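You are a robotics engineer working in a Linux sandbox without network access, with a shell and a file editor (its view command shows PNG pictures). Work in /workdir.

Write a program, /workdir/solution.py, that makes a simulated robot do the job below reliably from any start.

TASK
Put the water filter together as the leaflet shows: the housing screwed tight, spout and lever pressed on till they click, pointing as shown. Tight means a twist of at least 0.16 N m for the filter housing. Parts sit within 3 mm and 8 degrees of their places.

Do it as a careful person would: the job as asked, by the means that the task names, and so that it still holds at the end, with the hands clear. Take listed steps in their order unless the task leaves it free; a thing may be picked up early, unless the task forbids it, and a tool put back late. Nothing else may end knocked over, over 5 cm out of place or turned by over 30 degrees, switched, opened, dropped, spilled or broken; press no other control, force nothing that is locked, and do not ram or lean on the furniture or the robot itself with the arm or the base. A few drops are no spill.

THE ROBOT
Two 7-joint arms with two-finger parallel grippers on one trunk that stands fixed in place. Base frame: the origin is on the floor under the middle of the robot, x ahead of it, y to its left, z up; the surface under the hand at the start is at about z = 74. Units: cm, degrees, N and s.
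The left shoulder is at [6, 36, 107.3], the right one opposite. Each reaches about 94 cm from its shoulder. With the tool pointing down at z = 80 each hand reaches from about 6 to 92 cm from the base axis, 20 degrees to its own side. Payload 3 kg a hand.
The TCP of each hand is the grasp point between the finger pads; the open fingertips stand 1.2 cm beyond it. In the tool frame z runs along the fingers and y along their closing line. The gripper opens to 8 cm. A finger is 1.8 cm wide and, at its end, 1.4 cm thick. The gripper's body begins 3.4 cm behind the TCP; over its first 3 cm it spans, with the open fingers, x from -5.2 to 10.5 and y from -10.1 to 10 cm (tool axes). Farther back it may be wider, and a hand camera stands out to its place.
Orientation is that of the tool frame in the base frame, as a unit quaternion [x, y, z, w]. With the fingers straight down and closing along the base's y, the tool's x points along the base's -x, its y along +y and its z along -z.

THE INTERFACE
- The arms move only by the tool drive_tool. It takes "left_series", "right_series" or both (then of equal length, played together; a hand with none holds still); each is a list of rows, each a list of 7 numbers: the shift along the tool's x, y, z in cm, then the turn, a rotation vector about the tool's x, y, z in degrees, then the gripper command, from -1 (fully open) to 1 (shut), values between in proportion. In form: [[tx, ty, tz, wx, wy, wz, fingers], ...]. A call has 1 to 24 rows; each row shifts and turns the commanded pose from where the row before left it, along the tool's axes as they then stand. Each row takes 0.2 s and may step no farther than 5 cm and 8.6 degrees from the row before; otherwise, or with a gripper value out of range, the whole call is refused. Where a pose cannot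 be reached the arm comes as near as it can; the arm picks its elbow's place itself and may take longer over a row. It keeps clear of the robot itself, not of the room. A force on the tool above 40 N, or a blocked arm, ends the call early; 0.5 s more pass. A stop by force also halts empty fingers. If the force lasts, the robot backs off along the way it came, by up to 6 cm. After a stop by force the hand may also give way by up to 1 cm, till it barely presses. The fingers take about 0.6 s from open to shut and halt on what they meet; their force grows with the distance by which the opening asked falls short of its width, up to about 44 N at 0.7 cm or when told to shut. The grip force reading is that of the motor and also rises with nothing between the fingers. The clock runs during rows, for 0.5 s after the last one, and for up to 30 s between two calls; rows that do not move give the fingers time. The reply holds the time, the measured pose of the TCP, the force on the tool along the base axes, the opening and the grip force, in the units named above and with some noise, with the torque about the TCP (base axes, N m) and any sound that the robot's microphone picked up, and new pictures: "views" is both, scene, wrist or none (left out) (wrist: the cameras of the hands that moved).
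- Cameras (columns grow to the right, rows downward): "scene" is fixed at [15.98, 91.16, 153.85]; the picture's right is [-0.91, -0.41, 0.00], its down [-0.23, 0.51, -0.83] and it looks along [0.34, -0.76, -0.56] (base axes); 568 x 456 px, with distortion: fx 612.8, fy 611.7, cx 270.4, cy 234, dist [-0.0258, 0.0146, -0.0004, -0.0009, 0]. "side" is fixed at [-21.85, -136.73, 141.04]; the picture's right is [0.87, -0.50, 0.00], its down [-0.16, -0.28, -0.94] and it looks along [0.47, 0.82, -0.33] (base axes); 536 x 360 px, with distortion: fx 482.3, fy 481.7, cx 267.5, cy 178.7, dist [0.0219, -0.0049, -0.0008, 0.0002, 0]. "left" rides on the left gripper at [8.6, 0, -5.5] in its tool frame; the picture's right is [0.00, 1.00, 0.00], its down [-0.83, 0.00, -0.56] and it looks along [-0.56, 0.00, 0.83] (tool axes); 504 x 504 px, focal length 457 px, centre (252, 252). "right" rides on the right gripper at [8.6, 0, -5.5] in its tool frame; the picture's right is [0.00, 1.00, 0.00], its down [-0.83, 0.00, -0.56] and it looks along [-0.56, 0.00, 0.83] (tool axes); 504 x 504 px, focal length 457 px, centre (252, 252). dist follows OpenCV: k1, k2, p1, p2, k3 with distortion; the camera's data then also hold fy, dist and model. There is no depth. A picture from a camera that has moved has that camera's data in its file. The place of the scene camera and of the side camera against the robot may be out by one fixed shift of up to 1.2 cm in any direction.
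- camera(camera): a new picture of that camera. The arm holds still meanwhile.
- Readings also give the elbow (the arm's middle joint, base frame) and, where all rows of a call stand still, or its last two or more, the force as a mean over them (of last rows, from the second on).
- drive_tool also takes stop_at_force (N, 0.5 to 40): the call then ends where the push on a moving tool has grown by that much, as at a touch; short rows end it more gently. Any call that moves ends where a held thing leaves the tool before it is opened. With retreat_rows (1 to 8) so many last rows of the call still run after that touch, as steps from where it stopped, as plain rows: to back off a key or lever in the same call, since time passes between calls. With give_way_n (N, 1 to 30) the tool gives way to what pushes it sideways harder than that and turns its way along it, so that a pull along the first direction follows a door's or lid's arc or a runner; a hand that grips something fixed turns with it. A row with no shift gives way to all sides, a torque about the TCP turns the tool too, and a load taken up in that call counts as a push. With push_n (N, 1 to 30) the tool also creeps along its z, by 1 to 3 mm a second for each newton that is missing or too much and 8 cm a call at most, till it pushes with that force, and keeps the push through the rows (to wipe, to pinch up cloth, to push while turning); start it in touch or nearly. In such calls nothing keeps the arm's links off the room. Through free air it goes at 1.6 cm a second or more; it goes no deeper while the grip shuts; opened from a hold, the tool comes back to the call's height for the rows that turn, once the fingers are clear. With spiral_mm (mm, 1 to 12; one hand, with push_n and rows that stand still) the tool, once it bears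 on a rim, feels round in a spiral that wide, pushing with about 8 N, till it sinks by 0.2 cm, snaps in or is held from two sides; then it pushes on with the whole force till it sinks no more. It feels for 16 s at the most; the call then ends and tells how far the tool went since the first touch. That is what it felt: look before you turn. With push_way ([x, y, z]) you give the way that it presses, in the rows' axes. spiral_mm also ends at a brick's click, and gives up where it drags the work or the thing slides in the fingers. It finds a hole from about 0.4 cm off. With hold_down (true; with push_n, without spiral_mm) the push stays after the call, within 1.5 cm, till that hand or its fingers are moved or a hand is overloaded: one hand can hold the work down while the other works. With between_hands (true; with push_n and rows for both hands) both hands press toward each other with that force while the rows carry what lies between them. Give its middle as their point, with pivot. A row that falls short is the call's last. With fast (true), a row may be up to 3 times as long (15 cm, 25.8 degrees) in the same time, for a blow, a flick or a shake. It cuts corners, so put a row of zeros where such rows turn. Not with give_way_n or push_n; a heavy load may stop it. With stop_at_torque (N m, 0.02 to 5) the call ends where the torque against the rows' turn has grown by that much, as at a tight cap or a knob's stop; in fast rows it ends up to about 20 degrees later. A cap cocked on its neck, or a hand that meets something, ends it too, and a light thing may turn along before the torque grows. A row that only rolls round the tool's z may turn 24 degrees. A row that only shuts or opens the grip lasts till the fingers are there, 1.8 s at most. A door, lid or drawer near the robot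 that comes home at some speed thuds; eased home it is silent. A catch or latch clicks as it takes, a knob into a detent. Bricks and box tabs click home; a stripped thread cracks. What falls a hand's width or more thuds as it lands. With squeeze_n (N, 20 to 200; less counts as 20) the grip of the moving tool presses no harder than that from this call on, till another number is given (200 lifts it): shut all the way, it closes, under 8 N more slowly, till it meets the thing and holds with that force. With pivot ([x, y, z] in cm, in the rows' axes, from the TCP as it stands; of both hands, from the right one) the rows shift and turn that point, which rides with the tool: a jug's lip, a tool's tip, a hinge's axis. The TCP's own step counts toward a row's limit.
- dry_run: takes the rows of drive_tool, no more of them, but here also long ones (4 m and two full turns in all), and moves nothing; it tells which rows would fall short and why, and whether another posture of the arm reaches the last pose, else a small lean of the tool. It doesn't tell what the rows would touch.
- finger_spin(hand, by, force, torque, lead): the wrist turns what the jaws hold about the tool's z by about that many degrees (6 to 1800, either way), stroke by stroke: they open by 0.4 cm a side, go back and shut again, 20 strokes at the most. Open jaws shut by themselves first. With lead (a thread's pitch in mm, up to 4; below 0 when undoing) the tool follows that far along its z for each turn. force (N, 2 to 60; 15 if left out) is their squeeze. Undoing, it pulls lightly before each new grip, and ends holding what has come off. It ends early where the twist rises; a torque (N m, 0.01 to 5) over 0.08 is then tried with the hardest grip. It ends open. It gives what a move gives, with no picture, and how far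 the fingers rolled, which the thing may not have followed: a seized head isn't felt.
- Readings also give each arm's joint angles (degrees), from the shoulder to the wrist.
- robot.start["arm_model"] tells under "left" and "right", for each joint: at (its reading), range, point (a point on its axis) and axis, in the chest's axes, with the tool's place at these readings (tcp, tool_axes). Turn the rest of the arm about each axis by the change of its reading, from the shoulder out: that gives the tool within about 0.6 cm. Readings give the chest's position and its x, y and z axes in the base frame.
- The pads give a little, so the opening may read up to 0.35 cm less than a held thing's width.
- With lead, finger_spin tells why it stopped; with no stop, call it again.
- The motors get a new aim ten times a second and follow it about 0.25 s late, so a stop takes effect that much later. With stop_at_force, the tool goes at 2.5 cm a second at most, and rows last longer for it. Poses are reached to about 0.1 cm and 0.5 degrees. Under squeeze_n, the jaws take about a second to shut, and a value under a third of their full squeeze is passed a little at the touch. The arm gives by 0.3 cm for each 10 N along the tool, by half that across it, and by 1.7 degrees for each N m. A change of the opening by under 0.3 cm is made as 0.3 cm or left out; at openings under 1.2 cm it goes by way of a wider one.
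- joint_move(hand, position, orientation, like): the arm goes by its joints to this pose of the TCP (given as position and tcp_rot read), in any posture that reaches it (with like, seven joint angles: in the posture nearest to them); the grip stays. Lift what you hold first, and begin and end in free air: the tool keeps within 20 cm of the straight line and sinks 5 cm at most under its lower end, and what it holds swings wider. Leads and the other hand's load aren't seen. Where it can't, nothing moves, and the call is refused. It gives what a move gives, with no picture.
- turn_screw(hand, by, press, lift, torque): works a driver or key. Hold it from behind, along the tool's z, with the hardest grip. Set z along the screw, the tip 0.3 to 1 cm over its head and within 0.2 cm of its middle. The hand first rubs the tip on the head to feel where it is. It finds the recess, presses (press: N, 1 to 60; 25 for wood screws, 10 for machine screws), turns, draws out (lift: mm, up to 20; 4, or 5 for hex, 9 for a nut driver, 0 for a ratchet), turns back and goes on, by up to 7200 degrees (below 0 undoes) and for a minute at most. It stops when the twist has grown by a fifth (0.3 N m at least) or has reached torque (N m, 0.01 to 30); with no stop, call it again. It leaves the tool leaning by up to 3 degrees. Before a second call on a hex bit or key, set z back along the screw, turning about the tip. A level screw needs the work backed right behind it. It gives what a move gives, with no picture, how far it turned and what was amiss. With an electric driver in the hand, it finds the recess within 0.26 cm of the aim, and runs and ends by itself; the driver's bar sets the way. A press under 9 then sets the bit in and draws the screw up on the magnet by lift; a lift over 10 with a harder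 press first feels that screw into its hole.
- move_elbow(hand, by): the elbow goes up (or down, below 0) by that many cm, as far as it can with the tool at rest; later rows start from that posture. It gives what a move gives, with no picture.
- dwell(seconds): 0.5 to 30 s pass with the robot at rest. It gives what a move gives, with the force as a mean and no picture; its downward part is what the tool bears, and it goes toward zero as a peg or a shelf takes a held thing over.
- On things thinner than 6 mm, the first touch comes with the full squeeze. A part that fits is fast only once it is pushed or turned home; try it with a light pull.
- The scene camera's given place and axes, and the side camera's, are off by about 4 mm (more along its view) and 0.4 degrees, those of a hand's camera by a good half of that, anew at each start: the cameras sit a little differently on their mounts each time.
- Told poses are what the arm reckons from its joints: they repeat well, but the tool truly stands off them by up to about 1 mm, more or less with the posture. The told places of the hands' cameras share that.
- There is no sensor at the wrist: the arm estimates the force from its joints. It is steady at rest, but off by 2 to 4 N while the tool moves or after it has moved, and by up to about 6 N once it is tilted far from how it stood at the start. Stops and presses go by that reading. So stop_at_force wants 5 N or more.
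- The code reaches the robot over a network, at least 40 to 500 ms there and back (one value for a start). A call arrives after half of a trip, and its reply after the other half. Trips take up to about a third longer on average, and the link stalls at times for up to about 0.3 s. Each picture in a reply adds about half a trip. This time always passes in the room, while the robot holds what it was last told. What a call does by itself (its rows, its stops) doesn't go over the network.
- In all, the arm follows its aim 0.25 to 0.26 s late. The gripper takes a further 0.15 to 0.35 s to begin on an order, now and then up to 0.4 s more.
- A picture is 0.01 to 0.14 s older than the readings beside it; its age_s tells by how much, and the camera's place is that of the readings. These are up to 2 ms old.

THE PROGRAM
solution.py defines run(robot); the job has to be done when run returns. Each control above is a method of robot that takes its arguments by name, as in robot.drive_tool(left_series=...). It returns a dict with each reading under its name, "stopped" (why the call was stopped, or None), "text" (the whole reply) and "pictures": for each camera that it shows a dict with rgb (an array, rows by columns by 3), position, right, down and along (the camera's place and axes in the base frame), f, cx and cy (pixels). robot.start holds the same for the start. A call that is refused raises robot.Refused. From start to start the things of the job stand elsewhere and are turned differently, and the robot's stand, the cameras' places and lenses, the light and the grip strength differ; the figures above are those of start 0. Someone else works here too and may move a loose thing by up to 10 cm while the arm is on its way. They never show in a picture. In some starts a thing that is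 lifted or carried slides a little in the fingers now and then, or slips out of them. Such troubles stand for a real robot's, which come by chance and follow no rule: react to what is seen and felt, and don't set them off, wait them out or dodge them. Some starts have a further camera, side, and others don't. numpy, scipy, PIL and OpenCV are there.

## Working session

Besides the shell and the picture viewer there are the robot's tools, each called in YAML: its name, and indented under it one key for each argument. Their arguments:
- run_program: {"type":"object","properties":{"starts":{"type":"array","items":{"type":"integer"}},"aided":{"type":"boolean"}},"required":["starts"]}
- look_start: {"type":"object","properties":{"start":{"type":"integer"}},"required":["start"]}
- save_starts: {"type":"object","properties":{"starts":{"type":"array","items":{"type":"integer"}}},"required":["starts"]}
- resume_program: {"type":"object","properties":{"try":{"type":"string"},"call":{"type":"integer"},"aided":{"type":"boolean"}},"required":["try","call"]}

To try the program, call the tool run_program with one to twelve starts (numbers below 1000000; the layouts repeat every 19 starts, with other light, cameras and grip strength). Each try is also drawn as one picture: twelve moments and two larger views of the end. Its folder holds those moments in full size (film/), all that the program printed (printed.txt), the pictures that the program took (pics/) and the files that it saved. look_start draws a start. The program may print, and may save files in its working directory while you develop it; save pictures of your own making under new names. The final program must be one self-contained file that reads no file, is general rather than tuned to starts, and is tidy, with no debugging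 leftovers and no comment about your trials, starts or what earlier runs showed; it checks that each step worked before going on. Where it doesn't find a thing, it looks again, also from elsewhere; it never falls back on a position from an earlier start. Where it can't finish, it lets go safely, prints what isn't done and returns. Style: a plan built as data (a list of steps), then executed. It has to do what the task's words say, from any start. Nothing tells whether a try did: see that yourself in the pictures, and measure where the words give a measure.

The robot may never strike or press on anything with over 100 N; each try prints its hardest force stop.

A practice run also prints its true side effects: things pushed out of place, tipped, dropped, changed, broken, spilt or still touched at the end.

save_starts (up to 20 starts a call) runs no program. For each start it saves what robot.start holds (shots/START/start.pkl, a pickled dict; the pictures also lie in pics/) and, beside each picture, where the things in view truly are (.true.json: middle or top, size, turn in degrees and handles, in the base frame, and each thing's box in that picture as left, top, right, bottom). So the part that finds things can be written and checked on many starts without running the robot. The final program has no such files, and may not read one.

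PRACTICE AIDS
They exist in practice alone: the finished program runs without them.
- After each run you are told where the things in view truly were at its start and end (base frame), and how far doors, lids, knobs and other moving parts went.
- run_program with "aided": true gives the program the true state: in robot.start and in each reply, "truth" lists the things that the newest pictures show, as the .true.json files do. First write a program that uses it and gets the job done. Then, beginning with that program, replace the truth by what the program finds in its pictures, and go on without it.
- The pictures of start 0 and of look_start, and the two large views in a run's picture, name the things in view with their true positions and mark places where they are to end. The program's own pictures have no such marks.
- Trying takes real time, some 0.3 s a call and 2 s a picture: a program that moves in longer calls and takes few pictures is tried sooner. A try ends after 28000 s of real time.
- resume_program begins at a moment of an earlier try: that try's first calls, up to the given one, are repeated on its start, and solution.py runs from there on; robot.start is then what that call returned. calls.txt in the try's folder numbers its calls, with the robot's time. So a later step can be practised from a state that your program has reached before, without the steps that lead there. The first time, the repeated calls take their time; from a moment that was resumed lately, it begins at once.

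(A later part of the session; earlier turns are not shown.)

```bash
cd /workdir/dev && cat build.sh && wc -l src/*.py tail.py && cat src/a_geometry.py src/b_solids.py src/c_chain.py src/d_parts.py
```

```text
#!/bin/bash
# build.sh [final] | build.sh "drop,parts" "only,parts"
cd /workdir/dev; if [ "$1" = final ]; then cat src/*.py > ../solution.py; else cat src/*.py tail.py > ../solution.py
[ -n "$1" ] && echo "_DROP += '$1'.split(',')" >> ../solution.py
[ -n "$2" ] && echo "PLAN[:] = [s for s in PLAN if s.part in '$2'.split(',')]" >> ../solution.py; fi
python -c "import ast;ast.parse(open('/workdir/solution.py').read())"; wc -l ../solution.py
   94 src/a_geometry.py
  192 src/b_solids.py
   78 src/c_chain.py
   69 src/d_parts.py
  156 src/e_vision.py
  175 src/f_find.py
  150 src/g_arm.py
  252 src/h_planning.py
  618 src/i_job.py
   84 tail.py
 1868 total
import contextlib
import functools
import itertools
from typing import NamedTuple

import cv2
import numpy as np
from scipy.spatial.transform import Rotation

X, Y, Z = np.eye(3)


def first(items):
    return items[0]


def unit(v):
    v = np.asarray(v, float)
    return v / np.maximum(np.linalg.norm(v, axis=-1, keepdims=True), 1e-12)


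def frame(position=(0, 0, 0), rotation=np.eye(3)):
    pose = np.eye(4)
    pose[:3, :3], pose[:3, 3] = rotation, position
    return pose


def shift(x=0.0, y=0.0, z=0.0):
    return frame((x, y, z))


def turn(axis, degrees):
    return frame(rotation=Rotation.from_rotvec(np.radians(degrees) * np.asarray(axis, float)).as_matrix())


def inverse(pose):
    return frame(-pose[:3, :3].T @ pose[:3, 3], pose[:3, :3].T)


def carry(pose, points):
    """The points of a frame, in the frame that it stands in."""
    return np.asarray(points, float) @ pose[:3, :3].T + pose[:3, 3]


def raised(pose, height):
    return shift(z=height) @ pose


def at_level(pose, z):
    return raised(pose, z - pose[2, 3])


def rotation_between(start, end):
    """Rotation vector in degrees, in the axes of start."""
    return np.degrees(Rotation.from_matrix(start[:3, :3].T @ end[:3, :3]).as_rotvec())


def distance(a, b):
    return float(np.linalg.norm(a[:3, 3] - b[:3, 3]))


def angle(a, b):
    return float(np.linalg.norm(rotation_between(a, b)))


def wrap(degrees):
    return (degrees + 180) % 360 - 180


def heading(pose):
    return float(np.degrees(np.arctan2(pose[1, 0], pose[0, 0])))


def lean(pose):
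    """Degrees between the z of the pose and straight up."""
    return float(np.degrees(np.arccos(np.clip(pose[2, 2], -1, 1))))


def between(start, end, spin=0.0, stride=4.0, swing=7.5):
    """Poses on the straight way from start to end, `spin` degrees of the turn being about the vertical."""
    rest = rotation_between(start, turn(Z, -spin) @ end)
    count = int(max(np.ceil(distance(start, end) / stride), np.ceil((abs(spin) + np.linalg.norm(rest)) / swing), 1))
    return [frame(start[:3, 3] + (end[:3, 3] - start[:3, 3]) * part,
                  (turn(Z, spin * part) @ start @ turn(rest, part))[:3, :3])
            for part in np.arange(1, count + 1) / count]


def spin_between(start, end):
    """The part of the turn from start to end that is about the vertical, in degrees."""
    q = Rotation.from_matrix(end[:3, :3] @ start[:3, :3].T).as_quat()
    return float(wrap(2 * np.degrees(np.arctan2(q[2], q[3]))))


DOWN = turn(Y, 180)


# ---------------------------------------------------------------- solids

def spread(low, high, spacing):
    return np.linspace(low, high, int(np.ceil(abs(high - low) / spacing)) + 1)


def along(corners, spacing, least=2):
    """Evenly spaced points on a line through the corners, and its direction at each."""
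    corners = np.asarray(corners, float)
    run = np.r_[0, np.cumsum(np.linalg.norm(np.diff(corners, axis=0), axis=1))]
    count = max(int(run[-1] / spacing), least)
    at = (np.arange(count) + 0.5) * run[-1] / count
    before, points, after = [np.column_stack([np.interp(at + step, run, c) for c in corners.T])
                             for step in (-0.02, 0.0, 0.02)]
    return points, unit(after - before)


class Solid:
    """A cylinder along the z of the frame `at`; a `core` stretches it into a box with rounded corners."""

    def __init__(self, radius, low, high, paint=None, bore=0.0, lead_in=0.0, bevel=(0.0, 0.0), core=(0.0, 0.0),
                 at=np.eye(4), rims=True):
        self.radius, self.low, self.high, self.paint = radius, low, high, paint
        self.bore, self.lead_in, self.bevel, self.core, self.at, self.has_rims = bore, lead_in, bevel, core, at, rims
        self.back = np.linalg.inv(at)
        self.profile = sorted({(radius - bevel[0], low), (radius, low + bevel[0]),
                               (radius, high - bevel[1]), (radius - bevel[1], high)})
        self.hull = np.vstack([self.ring(r, z, 22.5) for r, z in self.profile])
        self.mouth = self.ring(bore, high, 22.5)

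    def ring(self, radius, z, step=7.5):
        """The corners of a closed level outline."""
        arc = np.radians(np.arange(0, 91, step))
        corners = [(sx * self.core[0] + radius * np.cos(a), sy * self.core[1] + radius * np.sin(a), z)
                   for k, (sx, sy) in enumerate([(1, 1), (-1, 1), (-1, -1), (1, -1)]) for a in arc + k * np.pi / 2]
        return carry(self.at, corners + corners[:1])

    def gap(self, points):
        """How far the points are outside the solid."""
        p = carry(self.back, points)
        x, y, z = np.abs(p[..., 0]) - self.core[0], np.abs(p[..., 1]) - self.core[1], p[..., 2]
        r = np.hypot(np.maximum(x, 0), np.maximum(y, 0)) + np.minimum(np.maximum(x, y), 0)
        side, end = r - self.radius, np.maximum(self.low - z, z - self.high)
        if self.bore:
            side = np.maximum(side, self.bore + np.clip(end + self.lead_in, 0, self.lead_in) - r)
        gap = np.hypot(np.maximum(side, 0), np.maximum(end, 0)) + np.minimum(np.maximum(side, end), 0)
        if any(self.bevel):
            corner = np.maximum(self.low - z + self.bevel[0], z - self.high + self.bevel[1])
            gap = np.maximum(gap, (r - self.radius + corner) * 0.707)
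        return gap

    def skin(self, spacing):
        reach = np.add(self.core, self.radius)
        grid = np.stack(np.meshgrid(*[spread(-r, r, spacing) for r in reach], [self.low, self.high]), -1)
        faces = carry(self.at, grid.reshape(-1, 3))
        walls = [along(self.ring(self.radius, z), spacing, 6)[0] for z in spread(self.low, self.high, spacing)]
        return np.vstack(walls + [faces[self.gap(faces) < 0.01]])

    def hides(self, points, eye):
        """Which of the points the solid hides from the eye."""
        ways = unit(eye - points)
        p, w = carry(self.back, points), ways @ self.back[:3, :3].T + 1e-9
        x, y = np.add(self.core, self.radius)
        cuts = (np.array([[[-x, -y, self.low]], [[x, y, self.high]]]) - p) / w
        enter = np.maximum(cuts.min(0).max(1), 0.1)
        leave = np.minimum(cuts.max(0).min(1), np.linalg.norm(eye - points, axis=1))
        hit = enter < leave
        depths = np.linspace(enter[hit], leave[hit], 16)[..., None]
        hit[hit] = self.gap(points[hit] + depths * ways[hit]).min(0) < -0.012
        return hit

    def rims(self):
        mouths = {(self.bore + self.lead_in - depth, z + way * depth)
                  for z, way in ((self.low, 1), (self.high, -1)) for depth in (0, self.lead_in) if self.bore}
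        return [along(self.ring(r, z), 0.3, 28) for r, z in self.profile + sorted(mouths) if self.has_rims]

    def edges(self, eye):
        """The rims, and the two lines at which the wall turns away from the eye."""
        x, y, _ = carry(self.back, eye)
        wall = carry(self.back, self.ring(self.radius, 0))
        bearings = wrap(np.degrees(np.arctan2(y - wall[:, 1], x - wall[:, 0]) - np.arctan2(y, x)))
        if np.ptp(bearings) > 170:
            return self.rims
        ends = np.outer([self.low + self.bevel[0], self.high - self.bevel[1]], Z)
        sides = wall[[bearings.argmin(), bearings.argmax()]]
        return self.rims + [along(carry(self.at, side + ends), 0.25, 1) for side in sides]


def box(low, high, paint=None, corner=0.0, at=np.eye(4), **more):
    middle, half = np.add(low, high) / 2, np.subtract(high, low) / 2
    return Solid(corner, low[2], high[2], paint, core=tuple(half[:2] - corner), at=at @ shift(*middle[:2]), **more)


def rod(start, end, radius, paint=None):
    way = np.subtract(end, start)
    rotation = Rotation.align_vectors([way], [Z])[0].as_matrix()
    return Solid(radius, 0, np.linalg.norm(way), paint, at=frame(start, rotation), rims=False)


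class Shape:
    """A rigid body made of solids."""

    def __init__(self, solids, spacing=0.6):
        self.solids, self.spacing = solids, spacing
        self.hull = np.vstack([solid.hull for solid in solids])
        bulk = [np.prod(np.add(solid.core, solid.radius)) * (solid.high - solid.low) for solid in solids]
        self.middle = np.average([solid.hull.mean(0) for solid in solids], axis=0, weights=bulk)

    def skin(self):
        return np.vstack([solid.skin(self.spacing) for solid in self.solids])

    def gap(self, points):
        return np.min([solid.gap(points) for solid in self.solids], axis=0)

    def edges(self, eye):
        points, ways = zip(*[edge for solid in self.solids for edge in solid.edges(eye)])
        return np.vstack(points), np.vstack(ways)


class Thing(NamedTuple):
    """A shape at a pose."""
    shape: Shape
    pose: np.ndarray

    @property
    def middle(self):
        return carry(self.pose, self.shape.middle)

    @property
    def hull(self):
        return carry(self.pose, self.shape.hull)

    @property
    def skin(self):
        return carry(self.pose, self.shape.skin)

    def moved(self, motion):
        return Thing(self.shape, motion @ self.pose)

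    def gap(self, points):
        return self.shape.gap(carry(inverse(self.pose), points))

    def hides(self, points, eye):
        back = inverse(self.pose)
        points, eye = carry(back, points), carry(back, eye)
        return np.any([solid.hides(points, eye) for solid in self.shape.solids if solid.paint != "glass"], axis=0)


# ---------------------------------------------------------------- the hand

CAMERA = shift(8.56, 0, -5.43) @ turn(Y, -34.2) @ turn(Z, 90)
PAD_MIDDLE = 0.3

PALM = Shape([
    box((-2.0, -10.2, -5.5), (2.0, 10.2, -3.4)),
    box((-2.5, -10.4, -8.0), (2.5, 10.4, -5.5), corner=1.0),
    box((-3.2, -10.6, -12.5), (3.2, 10.6, -8.0), corner=2.5),
    box((-5.3, -1.8, -8.3), (-2.0, 1.8, -4.3)),
    box((-1.45, -1.35, -2.8), (1.45, 1.35, 0.0), at=CAMERA),
    rod((9.0, 0, -6.9), (2.5, 0, -9.8), 0.7),
    Solid(4.8, -27.0, -10.0),
    box((0, -3.2, -15.0), (9.4, 3.2, -10.8), at=turn(Z, 135)),
], spacing=2.0)


class Fingers(Shape):
    """Both fingers at an opening. Their edges are the straight ones of the dark pads."""

    PAD_EDGES = np.array([[(0.672, 0.186, 1.148), (0.685, 0.836, 1.154)],
                          [(0.806, 0.936, 0.999), (0.835, 0.928, -0.301)],
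                          [(0.754, 0.793, -0.503), (-0.796, 0.785, -0.514)],
                          [(-0.937, 0.104, -0.445), (-0.928, 0.708, -0.466)],
                          [(-0.917, 0.004, -0.309), (-0.893, -0.008, 0.189)]])

    def __init__(self, opening):
        half = self.half = opening / 2
        pad = (-0.9, half, -0.5), (0.9, half + 1.45, 1.2)
        root = (-1.05, half + 0.8, -3.5), (1.05, half + 2.6, -0.5)
        super().__init__([box(*corners, at=turn(Z, side)) for corners in (pad, root) for side in (0, 180)])

    def edges(self, eye):
        points, ways = zip(*[along((line + self.half * Y) * (1, side, 1), 1.0, 12)
                             for line in self.PAD_EDGES for side in (1, -1)])
        return np.vstack(points), np.vstack(ways)


def hand(opening):
    return [Thing(PALM, np.eye(4)), Thing(Fingers(opening), np.eye(4))]


# ---------------------------------------------------------------- arm kinematics

class Chain:
    """The joints of one arm. All methods take a batch of postures or poses."""

    EASY = np.array([0.0, 10.0, 8.0, 110.0, 0.0, 60.0, -45.0])
    PULL = np.array([0.0, 0.0, 1.0, 0.0, 0.3, 0.0, 0.0])

    def __init__(self, model, chest):
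        self.at = np.array(model["at"], float)
        self.low, self.high = np.array(model["range"], float).T
        self.points = carry(chest, model["point"])
        self.axes = unit(np.array(model["axis"]) @ chest[:3, :3].T)
        self.tool = chest @ frame(model["tcp"], np.array(model["tool_axes"]).T)
        self.shoulder = self.points[0]

    def forward(self, joints):
        """Tool poses, and a point and the direction of each joint's axis."""
        moved = np.tile(np.eye(4), (len(joints), 1, 1))
        points, axes = [], []
        for k, change in enumerate(np.radians(joints - self.at).T):
            points.append(moved[:, :3, :3] @ self.points[k] + moved[:, :3, 3])
            axes.append(moved[:, :3, :3] @ self.axes[k])
            cross = np.cross(np.eye(3), self.axes[k])
            step = np.tile(np.eye(4), (len(joints), 1, 1))
            step[:, :3, :3] += np.multiply.outer(np.sin(change), cross)
            step[:, :3, :3] += np.multiply.outer(1 - np.cos(change), cross @ cross)
            step[:, :3, 3] = self.points[k] - step[:, :3, :3] @ self.points[k]
            moved = moved @ step
        return moved @ self.tool, np.stack(points, 1), np.stack(axes, 1)

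    def solve(self, poses, joints, steps, pull=0.0):
        """Move the postures toward the poses. Gives them, and how many degrees each has to spare."""
        for _ in range(steps):
            tool, points, axes = self.forward(joints)
            twist = Rotation.from_matrix(poses[:, :3, :3] @ tool[:, :3, :3].transpose(0, 2, 1)).as_rotvec()
            error = np.hstack([(poses[:, :3, 3] - tool[:, :3, 3]) / 30, twist])
            rate = np.concatenate([np.cross(axes, tool[:, None, :3, 3] - points) / 30, axes], 2).transpose(0, 2, 1)
            wish = np.radians(pull * self.PULL * (self.EASY - joints))[..., None]
            damped = rate @ rate.transpose(0, 2, 1) + 2e-3 * np.eye(6)
            change = wish + rate.transpose(0, 2, 1) @ np.linalg.solve(damped, error[..., None] - rate @ wish)
            change = np.degrees(change[..., 0])
            change /= np.maximum(np.abs(change).max(1, keepdims=True) / 25, 1)
            joints = np.clip(joints + change, self.low, self.high)
        spare = np.minimum(joints - self.low, self.high - joints)
        spare[:, 3] = np.minimum(joints[:, 3] - 32, 2 * (self.high[3] - joints[:, 3]))
        return joints, np.where(np.linalg.norm(error, axis=1) < 0.02, spare.min(1), -90.0)

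    def postures(self, poses):
        """The elbow-up posture for each pose, and its degrees to spare."""
        poses = np.asarray(poses)
        joints = np.tile(self.EASY, (len(poses), 1))
        reach = poses[:, :3, 3] - 20 * poses[:, :3, 2] - self.shoulder
        joints[:, 0] = np.degrees(np.arctan2(reach[:, 1], reach[:, 0])) * np.sign(self.axes[0][2])
        tool, _, axes = self.forward(joints)
        left_over = Rotation.from_matrix(poses[:, :3, :3] @ tool[:, :3, :3].transpose(0, 2, 1)).as_quat()
        roll = 2 * np.degrees(np.arctan2((left_over[:, :3] * axes[:, 6]).sum(1), left_over[:, 3]))
        joints[:, 6] = np.clip(joints[:, 6] + wrap(roll), self.low[6], self.high[6])
        joints, _ = self.solve(poses, joints, 14, pull=0.4)
        return self.solve(poses, joints, 3)

    def follow(self, path, joints):
        """The postures along a path from the given one, and the least degrees to spare at each."""
        postures, spares, joints = [], [], np.array([joints], float)
        for pose in path:
            joints, spare = self.solve(pose[None], joints, 3)
            postures.append(joints[0])
            spares.append(spare[0])
        return np.array(postures), np.array(spares)

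    def balls(self, joints):
        """Centres of balls that cover the forearm and the wrist, in each posture."""
        _, points, axes = self.forward(joints)
        elbow, wrist = points[:, 3], points[:, 5]
        along = [wrist + (elbow - wrist) * part for part in (0.0, 0.2, 0.4, 0.6, 0.8, 1.0)]
        return np.stack(along + [wrist + side * axes[:, 5] for side in (-5.0, 5.0)], 1)


# ---------------------------------------------------------------- the parts, each standing as it does in the filter

TABLE = 74.0
POST, SOCKET, STEM = shift(-3.3, 0), shift(5.2, 1.8), shift(4.5, -2.6)
ARCH = [(2.7 - 2.7 * np.cos(a), 0, 8.6 + 2.7 * np.sin(a)) for a in np.radians(np.arange(0, 181, 15))] + [(5.4, 0, 7.3)]


def rubber_seal(width):
    """The seal, squeezed to a width along its y."""
    return Shape([Solid(1.3, 0, 1.2, "red", bore=0.63, lead_in=0.11, bevel=(0.11, 0.11),
                        at=np.diag([1, width / 2.6, 1, 1]))])


BASE = Shape([
    box((-8.4, -5.3, 0), (8.4, 5.3, 2.6), "pale", corner=4.9, bevel=(0.2, 0.4)),
    Solid(3.1, 2.6, 3.8, "pale", bore=2.75, bevel=(0, 0.13), at=POST),
    Solid(0.6, 2.6, 5.8, "pale", bevel=(0, 0.14), at=POST),
    Solid(1.11, 2.6, 4.6, "pale", bore=0.52, lead_in=0.1, bevel=(0, 0.1), at=SOCKET),
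    Solid(0.8, 2.6, 3.1, "pale", bevel=(0, 0.06), at=STEM),
    Solid(0.3, 3.1, 3.97, "pale", bevel=(0, 0.05), at=STEM),
    rod((-3.3, 5.3, 1.2), (-3.3, 7.1, 1.2), 0.3, "pale")])
SEAL = rubber_seal(2.6)
CARTRIDGE = Shape([Solid(1.7, 0, 7.3, "dark", bore=0.64, lead_in=0.13, bevel=(0.13, 0.13))])
SLEEVE = Shape([Solid(2.51, 0, 8.4, "pale", bore=1.75, lead_in=0.08, bevel=(0.09, 0.09))])
STOPPER = Shape([Solid(0.55, 0, 1.0, "blue"), Solid(2.4, 1.0, 1.35, "blue"),
                 Solid(0.9, 1.35, 2.6, "blue", bevel=(0, 0.1))])
HOUSING = Shape([Solid(3.6, 0, 1.4, "blue", bore=3.19, bevel=(0.08, 0.08)), Solid(3.51, 1.4, 10.6, "glass", bore=3.2),
                 Solid(3.28, 10.6, 11.1, "glass"), Solid(1.92, 11.1, 12.93, "blue")])
SPOUT = Shape([Solid(0.5, 0, 1.6, "chrome"), Solid(0.95, 1.6, 3.1, "chrome"), rod((0, 0, 3.1), ARCH[0], 0.45, "chrome")]
              + [rod(a, b, 0.45, "chrome") for a, b in zip(ARCH, ARCH[1:])])
LEVER = Shape([Solid(1.25, 0, 1.8, "blue", bevel=(0.07, 0.08)),
               box((-0.3, 0.7, 1.0), (0.3, 1.7, 3.35), "blue", corner=0.13, at=turn(X, 90), rims=False)])
STAND = Shape([box((-7, -3, 0), (7, 3, 1.1), "wood")]
              + [Solid(1.3, 1.1, 2.7, "wood", bore=0.6, at=shift(x)) for x in (2.0, -4.3)])
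LEAFLET = Shape([box((0, -22, 0), (10, 22, 30.5), "pale", at=turn(Y, 30))], spacing=1.5)

STAND_HOLE = shift(2.0, 0, 1.37)
IN_STAND = STAND_HOLE @ turn(Y, 3)


def resting(shape, *turns):
    """The poses in which a shape lies on the table after each of the turns, its middle over the origin."""
    return [shift(*-carry(pose, shape.middle)[:2], -carry(pose, shape.hull)[:, 2].min()) @ pose for pose in turns]


class Kind(NamedTuple):
    """What a thing looks like and how it can lie. Round things are the same after any turn about their z."""
    name: str
    shape: Shape
    paint: str
    tips: list
    round: bool = False
    thin: bool = False


UPRIGHT, LYING, UPSIDE_DOWN = np.eye(4), turn(Y, 90), turn(Y, 180)
KINDS = {kind.name: kind for kind in [
    Kind("base", BASE, "pale", [UPRIGHT]),
    Kind("housing", HOUSING, "glass", [LYING, UPRIGHT], True),
    Kind("stand", STAND, "wood", [UPRIGHT]),
    Kind("sleeve", SLEEVE, "pale", [UPRIGHT, LYING], True),
    Kind("cartridge", CARTRIDGE, "dark", [UPRIGHT, LYING], True),
    Kind("stopper", STOPPER, "blue", [UPRIGHT, turn(Y, 27), UPSIDE_DOWN, turn(Y, 141)], True),
    Kind("lever", LEVER, "blue", [UPRIGHT, UPSIDE_DOWN]),
    Kind("seal", SEAL, "red", [UPRIGHT, LYING], True),
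    Kind("spout", SPOUT, "pale", [turn(X, 90), turn(X, -90)], thin=True),
]}
```

```bash
cd /workdir/dev && cat src/g_arm.py src/h_planning.py
```

```text
# ---------------------------------------------------------------- one arm


class Trouble(Exception):
    """Something did not go as it should. The step may be tried again."""


class Blocked(Trouble):
    """An arm did not get where it should."""


class Dropped(Trouble):
    """What the hand held has left it."""


class Arm:
    """One arm with its gripper and camera.

    `aim` is where the tool is taken to be, `load` what it holds (in the tool frame) and `grip` how it took that.
    """

    def __init__(self, robot, side):
        start = robot.start
        chest = frame(start["chest position"], np.array(start["chest axes"]).T)
        self.robot, self.side, self.chain = robot, side, Chain(start["arm_model"][side], chest)
        self.park = shift(38, 52 if side == "left" else -52, TABLE + 34) @ DOWN
        self.mount, self.mount_support = CAMERA, 0.7
        self.opening, self.load, self.grip, self.clicked = 8.0, None, None, False
        self.read(start)
        self.aim = self.pose

    def read(self, reply):
        def reading(name):
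            return np.array(reply[f"{self.side}_{name}"], float)

        self.pose = frame(reading("position"), Rotation.from_quat(reading("tcp_rot")).as_matrix())
        self.joints, self.width = reading("joint angles"), float(reading("width"))
        self.clicked |= any(sound in str(reply.get("heard")) for sound in ("snap", "click"))
        stopped = reply.get("stopped")
        if self.load and (self.width < self.opening + 0.05 or "left the tool" in str(stopped)):
            self.aim = self.pose
            raise Dropped(f"a part slipped out of the {self.side} hand")
        return stopped

    def order(self, control, **arguments):
        """Make a call that moves the arm. Gives the reason if it was refused or stopped early."""
        try:
            return self.read(control(**arguments))
        except self.robot.Refused as refusal:
            return str(refusal)

    @property
    def held(self):
        return self.load.moved(self.aim)

    @property
    def bodies(self):
        return hand(self.width) + [self.load] * bool(self.load)

    def play(self, path, **options):
        """Go through the poses. Gives the reason if the robot stopped early."""
        for begin in range(0, len(path), 24):
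            rows = []
            for pose in path[begin:begin + 24]:
                step = (inverse(self.aim) @ pose)[:3, 3]
                rows.append(np.r_[step, rotation_between(self.aim, pose), 1 - self.opening / 4].tolist())
                self.aim = pose
            stopped = self.order(self.robot.drive_tool, **{f"{self.side}_series": rows}, **options)
            if stopped or "push_n" in options:
                self.aim = self.pose
            if stopped:
                return stopped
        return None

    def follow(self, path):
        """Go through the poses in free air."""
        stopped = self.play(path)
        if stopped or distance(self.pose, self.aim) > 1.5 or angle(self.pose, self.aim) > 4:
            self.aim = self.pose
            raise Blocked(f"the {self.side} arm fell short: {stopped or 'out of reach'}")

    def line(self, goal, stride=4.0):
        self.follow(between(self.aim, goal, stride=stride))

    def feel_to(self, goal, force, last_stride=0.2):
        """Go straight to the goal, slowly at the end, and stop at a touch. Gives the centimetres still to go."""
        path = between(self.aim, goal, stride=last_stride, swing=2.0)
        quick = max(len(path) - int(1.2 / last_stride), 0)
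        self.play(path[:quick][::-2][::-1] + path[quick:], stop_at_force=force)
        if distance(self.aim, self.pose) > 0.25:
            self.ease_off()
        return distance(self.pose, goal)

    def feel_for_hole(self):
        """From a touch on a rim, circle with a light push downward till the load sinks in."""
        self.play([self.aim] * 3, push_n=8, spiral_mm=3, push_way=(-self.aim[2, :3]).tolist())

    def roll(self, degrees, stride, wait=0, **options):
        """Turn about the tool's z, after some rows at rest."""
        turns = [self.aim @ turn(Z, part) for part in spread(0, degrees, stride)[1:]]
        return self.play([self.aim] * wait + turns, **options)

    def roll_room(self, way):
        """Degrees that the wrist can still roll about the tool's z, forward (1) or back (-1)."""
        rising = way * self.chain.axes[6] @ self.chain.tool[:3, 2] > 0
        return self.chain.high[6] - self.joints[6] if rising else self.joints[6] - self.chain.low[6]

    def ease_off(self):
        """Take back the part of a push that is still bent into the arm."""
        self.play([at_level(self.aim, max(self.aim[2, 3], self.pose[2, 3]))])

    def jaws(self, opening):
        self.opening = float(np.clip(opening, 0, 8))
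        self.play([self.aim])

    def close_on(self, name, squeeze=9.0):
        """Shut the jaws by `squeeze` beyond the width of the grip, and check that they meet the part."""
        self.jaws(self.grip.width - squeeze)
        if not max(self.grip.width - 0.45, self.opening + 0.06) < self.width < self.grip.width + 0.25:
            raise Trouble(f"the fingers closed to {self.width:.1f} cm, not on the {name}")

    def let_go(self):
        self.load = None
        self.jaws(self.grip.opening)

    def reaches(self, goal):
        return self.chain.postures([goal])[1][0] > 4

    def jump(self, goal, joints):
        """Go by the joints, into the given posture."""
        stopped = self.order(self.robot.joint_move, hand=self.side, position=goal[:3, 3].tolist(), like=joints.tolist(),
                             orientation=Rotation.from_matrix(goal[:3, :3]).as_quat().tolist())
        self.aim = self.pose
        if stopped:
            raise Blocked(f"the {self.side} arm fell short: {stopped}")

    def look(self):
        """Take a picture. The finger pads in it tell how the camera really sits on its mount."""
        picture = self.robot.camera(camera=self.side)["pictures"][self.side]
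        axes = Rotation.from_matrix(np.array([picture[name] for name in ("right", "down", "along")]).T)
        self.aim = frame(picture["position"], axes.as_matrix()) @ inverse(CAMERA)
        fingers = Thing(Fingers(self.width), np.eye(4))
        if not self.load and self.mount_support < 0.86:
            doubt = np.array([0.17, 0.17, 0.3, 0.03, 0.03, 0.15])
            seen, support = fit(fingers, [View(picture, CAMERA, [])], [], doubt, CAMERA, solid=False)
            if support > self.mount_support:
                self.mount, self.mount_support = inverse(seen.pose) @ CAMERA, support
        return View(picture, self.aim @ self.mount, [fingers.moved(self.aim)])


# ---------------------------------------------------------------- choosing grips and ways

LOOK_FROM = 7.0
CRUISE = TABLE + 23.0


class Room:
    """What stands on the table: known things, and clutter of which only the rough bulk is known.

    The things count as smaller by `leeway`. `shunned` lists arms with tool poses at which something went wrong.
    """

    def __init__(self, things, clutter, shunned, leeway):
        self.things, self.clutter, self.shunned, self.leeway = things, clutter, shunned, leeway
        self.points = np.vstack([np.zeros((0, 3))] + [thing.skin for thing in things])

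    @staticmethod
    def least_gaps(points, poses, bodies):
        gaps = np.full(len(poses), 3.0)
        for body in bodies:
            low, high = body.shape.hull.min(0) - 3, body.shape.hull.max(0) + 3
            for k, pose in enumerate(poses):
                local = carry(inverse(pose @ body.pose), points)
                local = local[((local > low) & (local < high)).all(1)]
                if len(local):
                    gaps[k] = min(gaps[k], body.shape.gap(local).min())
        return gaps

    def clearance(self, poses, bodies):
        """How near the bodies, which ride with the tool, come to a known thing at each pose; 3 cm at the most."""
        places = np.reshape(poses, (-1, 4, 4))[:, :3, 3]
        low, high = places.min(0, initial=999) - 32, places.max(0, initial=-999) + 32
        near = ((self.points > low) & (self.points < high)).all(1)
        return self.least_gaps(self.points[near], poses, bodies) + self.leeway

    def mishaps(self, arm, tools):
        """How often something went wrong for the arm near each of the tool poses."""
        return sum((np.linalg.norm(tools[:, :3, 3] - pose[:3, 3], axis=1) < 3)
                   & (np.einsum("kij,ij->k", tools[:, :3, :3], pose[:3, :3]) > 2.6)
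                   for other, pose in self.shunned if other is arm)

    def arm_clearance(self, chain, joints):
        balls = chain.balls(joints)
        gaps = [thing.gap(balls) for thing in self.things if thing.shape is LEAFLET] + [balls[..., 2] - TABLE - 6]
        return np.min(gaps, axis=(0, 2)) - 6.0


def lowest(poses, bodies):
    """The height of the lowest point of the bodies at each pose."""
    poses = np.reshape(poses, (-1, 4, 4))
    return (poses[:, 2, :3] @ np.vstack([body.hull for body in bodies]).T).min(1) + poses[:, 2, 3]


def way_across(chain, start, end, joints):
    """Poses and postures that lead from start to end within the joints' ranges, by the shorter turn if it can be."""
    short = spin_between(start, end)
    for spin in (short, short - 360 * np.sign(short)):
        path = between(start, end, spin, stride=1.5, swing=3.75)
        postures, spare = chain.follow(path, joints)
        if spare[2:].min(initial=9) > 2:
            return path, postures
    return None, None


def way_by_rows(arm, goal, room):
    """Poses that lead up, across and down to the goal, no higher than the things on the way require."""
    for height in range(0, 22, 2):
        start, end = [at_level(pose, max(arm.aim[2, 3], goal[2, 3]) + height) for pose in (arm.aim, goal)]
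        across, postures = way_across(arm.chain, start, end, arm.joints)
        if across is None:
            continue
        checked = [start] * (height > 0) + across[:-1]
        if (lowest([start] + across, arm.bodies).min() > TABLE + 1
                and room.clearance(checked, arm.bodies).min(initial=3) > 1
                and room.least_gaps(room.clutter, checked, arm.bodies).min(initial=3) > 0
                and room.arm_clearance(arm.chain, postures).min() > 1):
            return between(arm.aim, start, stride=3) + across[::-2][::-1] + between(end, goal, stride=3)
    return None


def way_up(chain, pose, joints, bodies, level, straighten):
    """Poses that lift the bodies to a level and then turn the tool toward pointing down, and the last posture."""
    top = raised(pose, max(level - lowest(pose, bodies)[0], 0))
    axis = np.cross(top[:3, 2], -Z)
    turned = frame(top[:3, 3], (turn(unit(axis), straighten * (180 - lean(top))) @ top)[:3, :3])
    path = [pose] + between(pose, top) * (distance(pose, top) > 0.5) + between(top, turned) * (angle(top, turned) > 5)
    postures, spare = chain.follow(path, joints)
    return path, postures[-1], spare[1:].min(initial=9)


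def way_by_joints(arm, goal, room):
    """Poses that lead up from the tool and down to the goal, and the posture to swing into between them."""
    bodies, posture, ways = arm.bodies, arm.chain.postures([goal])[0][0], []
    for level, straighten in itertools.product(CRUISE + np.arange(0, 21, 4), (0.0, 0.6)):
        up, start, spare_up = way_up(arm.chain, arm.aim, arm.joints, bodies, level, straighten)
        down, end, spare_down = way_up(arm.chain, goal, posture, bodies, level, straighten)
        sweep = np.linspace(start, end, 24)
        tools = arm.chain.forward(sweep)[0]
        margin = min(room.clearance(tools[1:-1], bodies).min() - 2.5, room.arm_clearance(arm.chain, sweep).min() - 1,
                     lowest(tools, bodies).min() - TABLE - 12, spare_up, spare_down)
        ways.append((margin, (up[1:], down[::-1], end)))
        if margin > 0:
            break
    return max(ways, key=first)[1]


class Grip(NamedTuple):
    """A way to hold a part: the tool's pose in the part's frame, and the part's width between the pads."""
    tool: np.ndarray
    width: float
    for_seating: bool
    cost: float
    slack: float = 1.8

    @property
    def opening(self):
        return min(self.width + self.slack, 8.0)


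def grips(shape, height, width, spins=(0,), tilts=(0,), for_seating=True, cost=0.0, depth=PAD_MIDDLE):
    """The grips at a height on the part's z, `depth` beyond the TCP, that leave the part room in the hand."""
    found = []
    for spin, tilt in itertools.product(spins, tilts):
        tool = shift(z=height) @ turn(Z, spin) @ DOWN @ turn(Y, tilt) @ shift(z=-depth)
        skin = carry(inverse(tool), shape.skin)
        if PALM.gap(skin).min() > 0.25 and Fingers(width + 0.3).gap(skin).min() > 0.04:
            found.append(Grip(tool, width, for_seating, cost + abs(tilt) / 60))
    return found


class Reach:
    """How well each arm can hold a part at a pose: by each grip, and in each of the part's equal positions."""

    def __init__(self, arms, pose, equals, grips, room):
        self.places = np.array([pose @ equal for equal in equals])
        tools = np.array([self.places @ grip.tool for grip in grips]).reshape(-1, 4, 4)
        openings = np.repeat([grip.opening for grip in grips], len(equals))
        gaps = np.minimum(lowest(tools, hand(8)[:1]) - TABLE - 0.3, 2.0)
        for opening in set(openings):
            gaps[(openings == opening) & (lowest(tools, hand(opening)[1:]) < TABLE - 0.2)] = -1
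        postures = {arm: self.postures(arm.chain, tools, gaps > 0.3, room) for arm in arms}
        gaps[np.max([spare for _, spare in postures.values()], axis=0) < 5] = -1
        crowding = np.zeros(len(tools))
        for opening, height in itertools.product(set(openings), (0, 3, 6)):
            some = (openings == opening) & (gaps > 0.3)
            gaps[some] = np.minimum(gaps[some], room.clearance(shift(z=height) @ tools[some], hand(opening)))
            if height == 0:
                crowding[some] = np.clip(1 - Room.least_gaps(room.clutter, tools[some], hand(opening)), 0, 2)
        self.worth, self.joints = {}, {}
        for arm, (joints, spare) in postures.items():
            worth = np.minimum(spare, 30) / 30 + np.sqrt(np.maximum(gaps, 0)) * 1.5 - crowding
            worth -= np.abs(joints[:, [2, 4]]).sum(1) / 200 + room.mishaps(arm, tools)
            self.worth[arm] = np.where((spare >= 5) & (gaps > 0.3), worth, -np.inf).reshape(len(grips), -1)
            self.joints[arm] = joints.reshape(len(grips), -1, 7)

    @staticmethod
    def postures(chain, tools, some, room):
        """The postures for some of the tool poses, and the degrees that they have to spare there and just above."""
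        joints, spare = np.zeros((len(tools), 7)), np.full(len(tools), -90.0)
        if some.any():
            joints[some], there = chain.postures(tools[some])
            above = chain.solve(shift(z=LOOK_FROM) @ tools[some], joints[some], 4)[1]
            spare[some] = np.where(room.arm_clearance(chain, joints[some]) > 1, np.minimum(there, above), -90)
        return joints, spare

    def by_grip(self):
        return np.max([worth.max(1) for worth in self.worth.values()], axis=0)


class Hold:
    """The reach of a part that an arm holds already."""

    def __init__(self, arm):
        self.places = np.array([arm.held.pose])
        self.worth, self.joints = {arm: np.zeros((1, 1))}, {arm: arm.joints[None, None]}


class Leg(NamedTuple):
    """One carry: the part's pose as it is taken and as it is put down, and whether that is on its seat."""
    worth: float
    arm: Arm
    grip: Grip
    start: np.ndarray
    end: np.ndarray
    to_seat: bool = False


def best_leg(start, end, grips):
    """The best carry between two reaches that needs no change of posture on the way, or None."""
    legs = []
    likeness = np.einsum("sij,eij->se", start.places[:, :3, :3], end.places[:, :3, :3])
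    turning = np.degrees(np.arccos(np.clip((likeness - 1) / 2, -1, 1)))
    for arm in start.worth:
        swing = np.abs(start.joints[arm][:, :, None] - end.joints[arm][:, None]).max(-1)
        worth = start.worth[arm][:, :, None] + end.worth[arm][:, None] - swing / 300 - turning / 250
        worth -= np.array([grip.cost for grip in grips])[:, None, None]
        ranked = np.argsort(-worth, axis=None)[:np.isfinite(worth).sum()]
        for rank in np.unique(np.geomspace(1, len(ranked), 12).astype(int)) if len(ranked) else []:
            g, s, e = np.unravel_index(ranked[rank - 1], worth.shape)
            legs.append((worth[g, s, e], arm, grips[g], start.places[s], end.places[e], start.joints[arm][g, s]))
    for *leg, joints in sorted(legs, key=first, reverse=True):
        leg = Leg(*leg)
        tools = [place @ leg.grip.tool for place in (leg.start, leg.end)]
        level = max(tool[2, 3] for tool in tools) + LOOK_FROM
        if way_across(leg.arm.chain, *[at_level(tool, level) for tool in tools], joints)[0]:
            return leg
    return None


def best_few(grips, worth, count=10):
    order = np.argsort(-(worth - [grip.cost for grip in grips]))
    order = order[np.isfinite(worth[order])]
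    return [grips[k] for k in order[::len(order) // count + 1]]


def plan_leg(arms, step, pose, seat, stops, room):
    """The next carry of a part: to its seat if one grip serves both ends, else to a stop for a new grip, else None."""
    def reach(at, grips):
        return Reach(arms, at, step.equals, grips, room)

    seating = [grip for grip in step.grips if grip.for_seating]
    seating = [grip for grip, worth in zip(seating, reach(seat, seating).by_grip()) if np.isfinite(worth)]
    if not seating:
        return None
    at_seat = reach(seat, seating)
    holder = next((arm for arm in arms if arm.load), None)
    if holder:
        taking, at_start = [holder.grip._replace(tool=inverse(holder.load.pose))], Hold(holder)
        direct = holder.grip.for_seating and best_leg(at_start, reach(seat, taking), taking)
    else:
        direct = best_leg(reach(pose, seating), at_seat, seating)
    if direct:
        return direct._replace(to_seat=True)
    if not holder:
        taking = best_few(step.grips, reach(pose, step.grips).by_grip())
        if not taking:
            return None
        at_start = reach(pose, taking)
    seating = best_few(seating, at_seat.by_grip())
    at_seat, routes, dead_ends = reach(seat, seating), [], []
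    for stop in stops:
        leg = best_leg(at_start, reach(stop, taking), taking)
        last = leg and best_leg(reach(stop, seating), at_seat, seating)
        if last:
            routes.append((leg.worth + last.worth - distance(pose, stop) / 40, leg))
        elif leg and distance(pose, stop) > 5:
            dead_ends.append((leg.worth, leg))
        if len(routes) == 6:
            break
    return max(routes or dead_ends or [(0, None)], key=first)[1]
```

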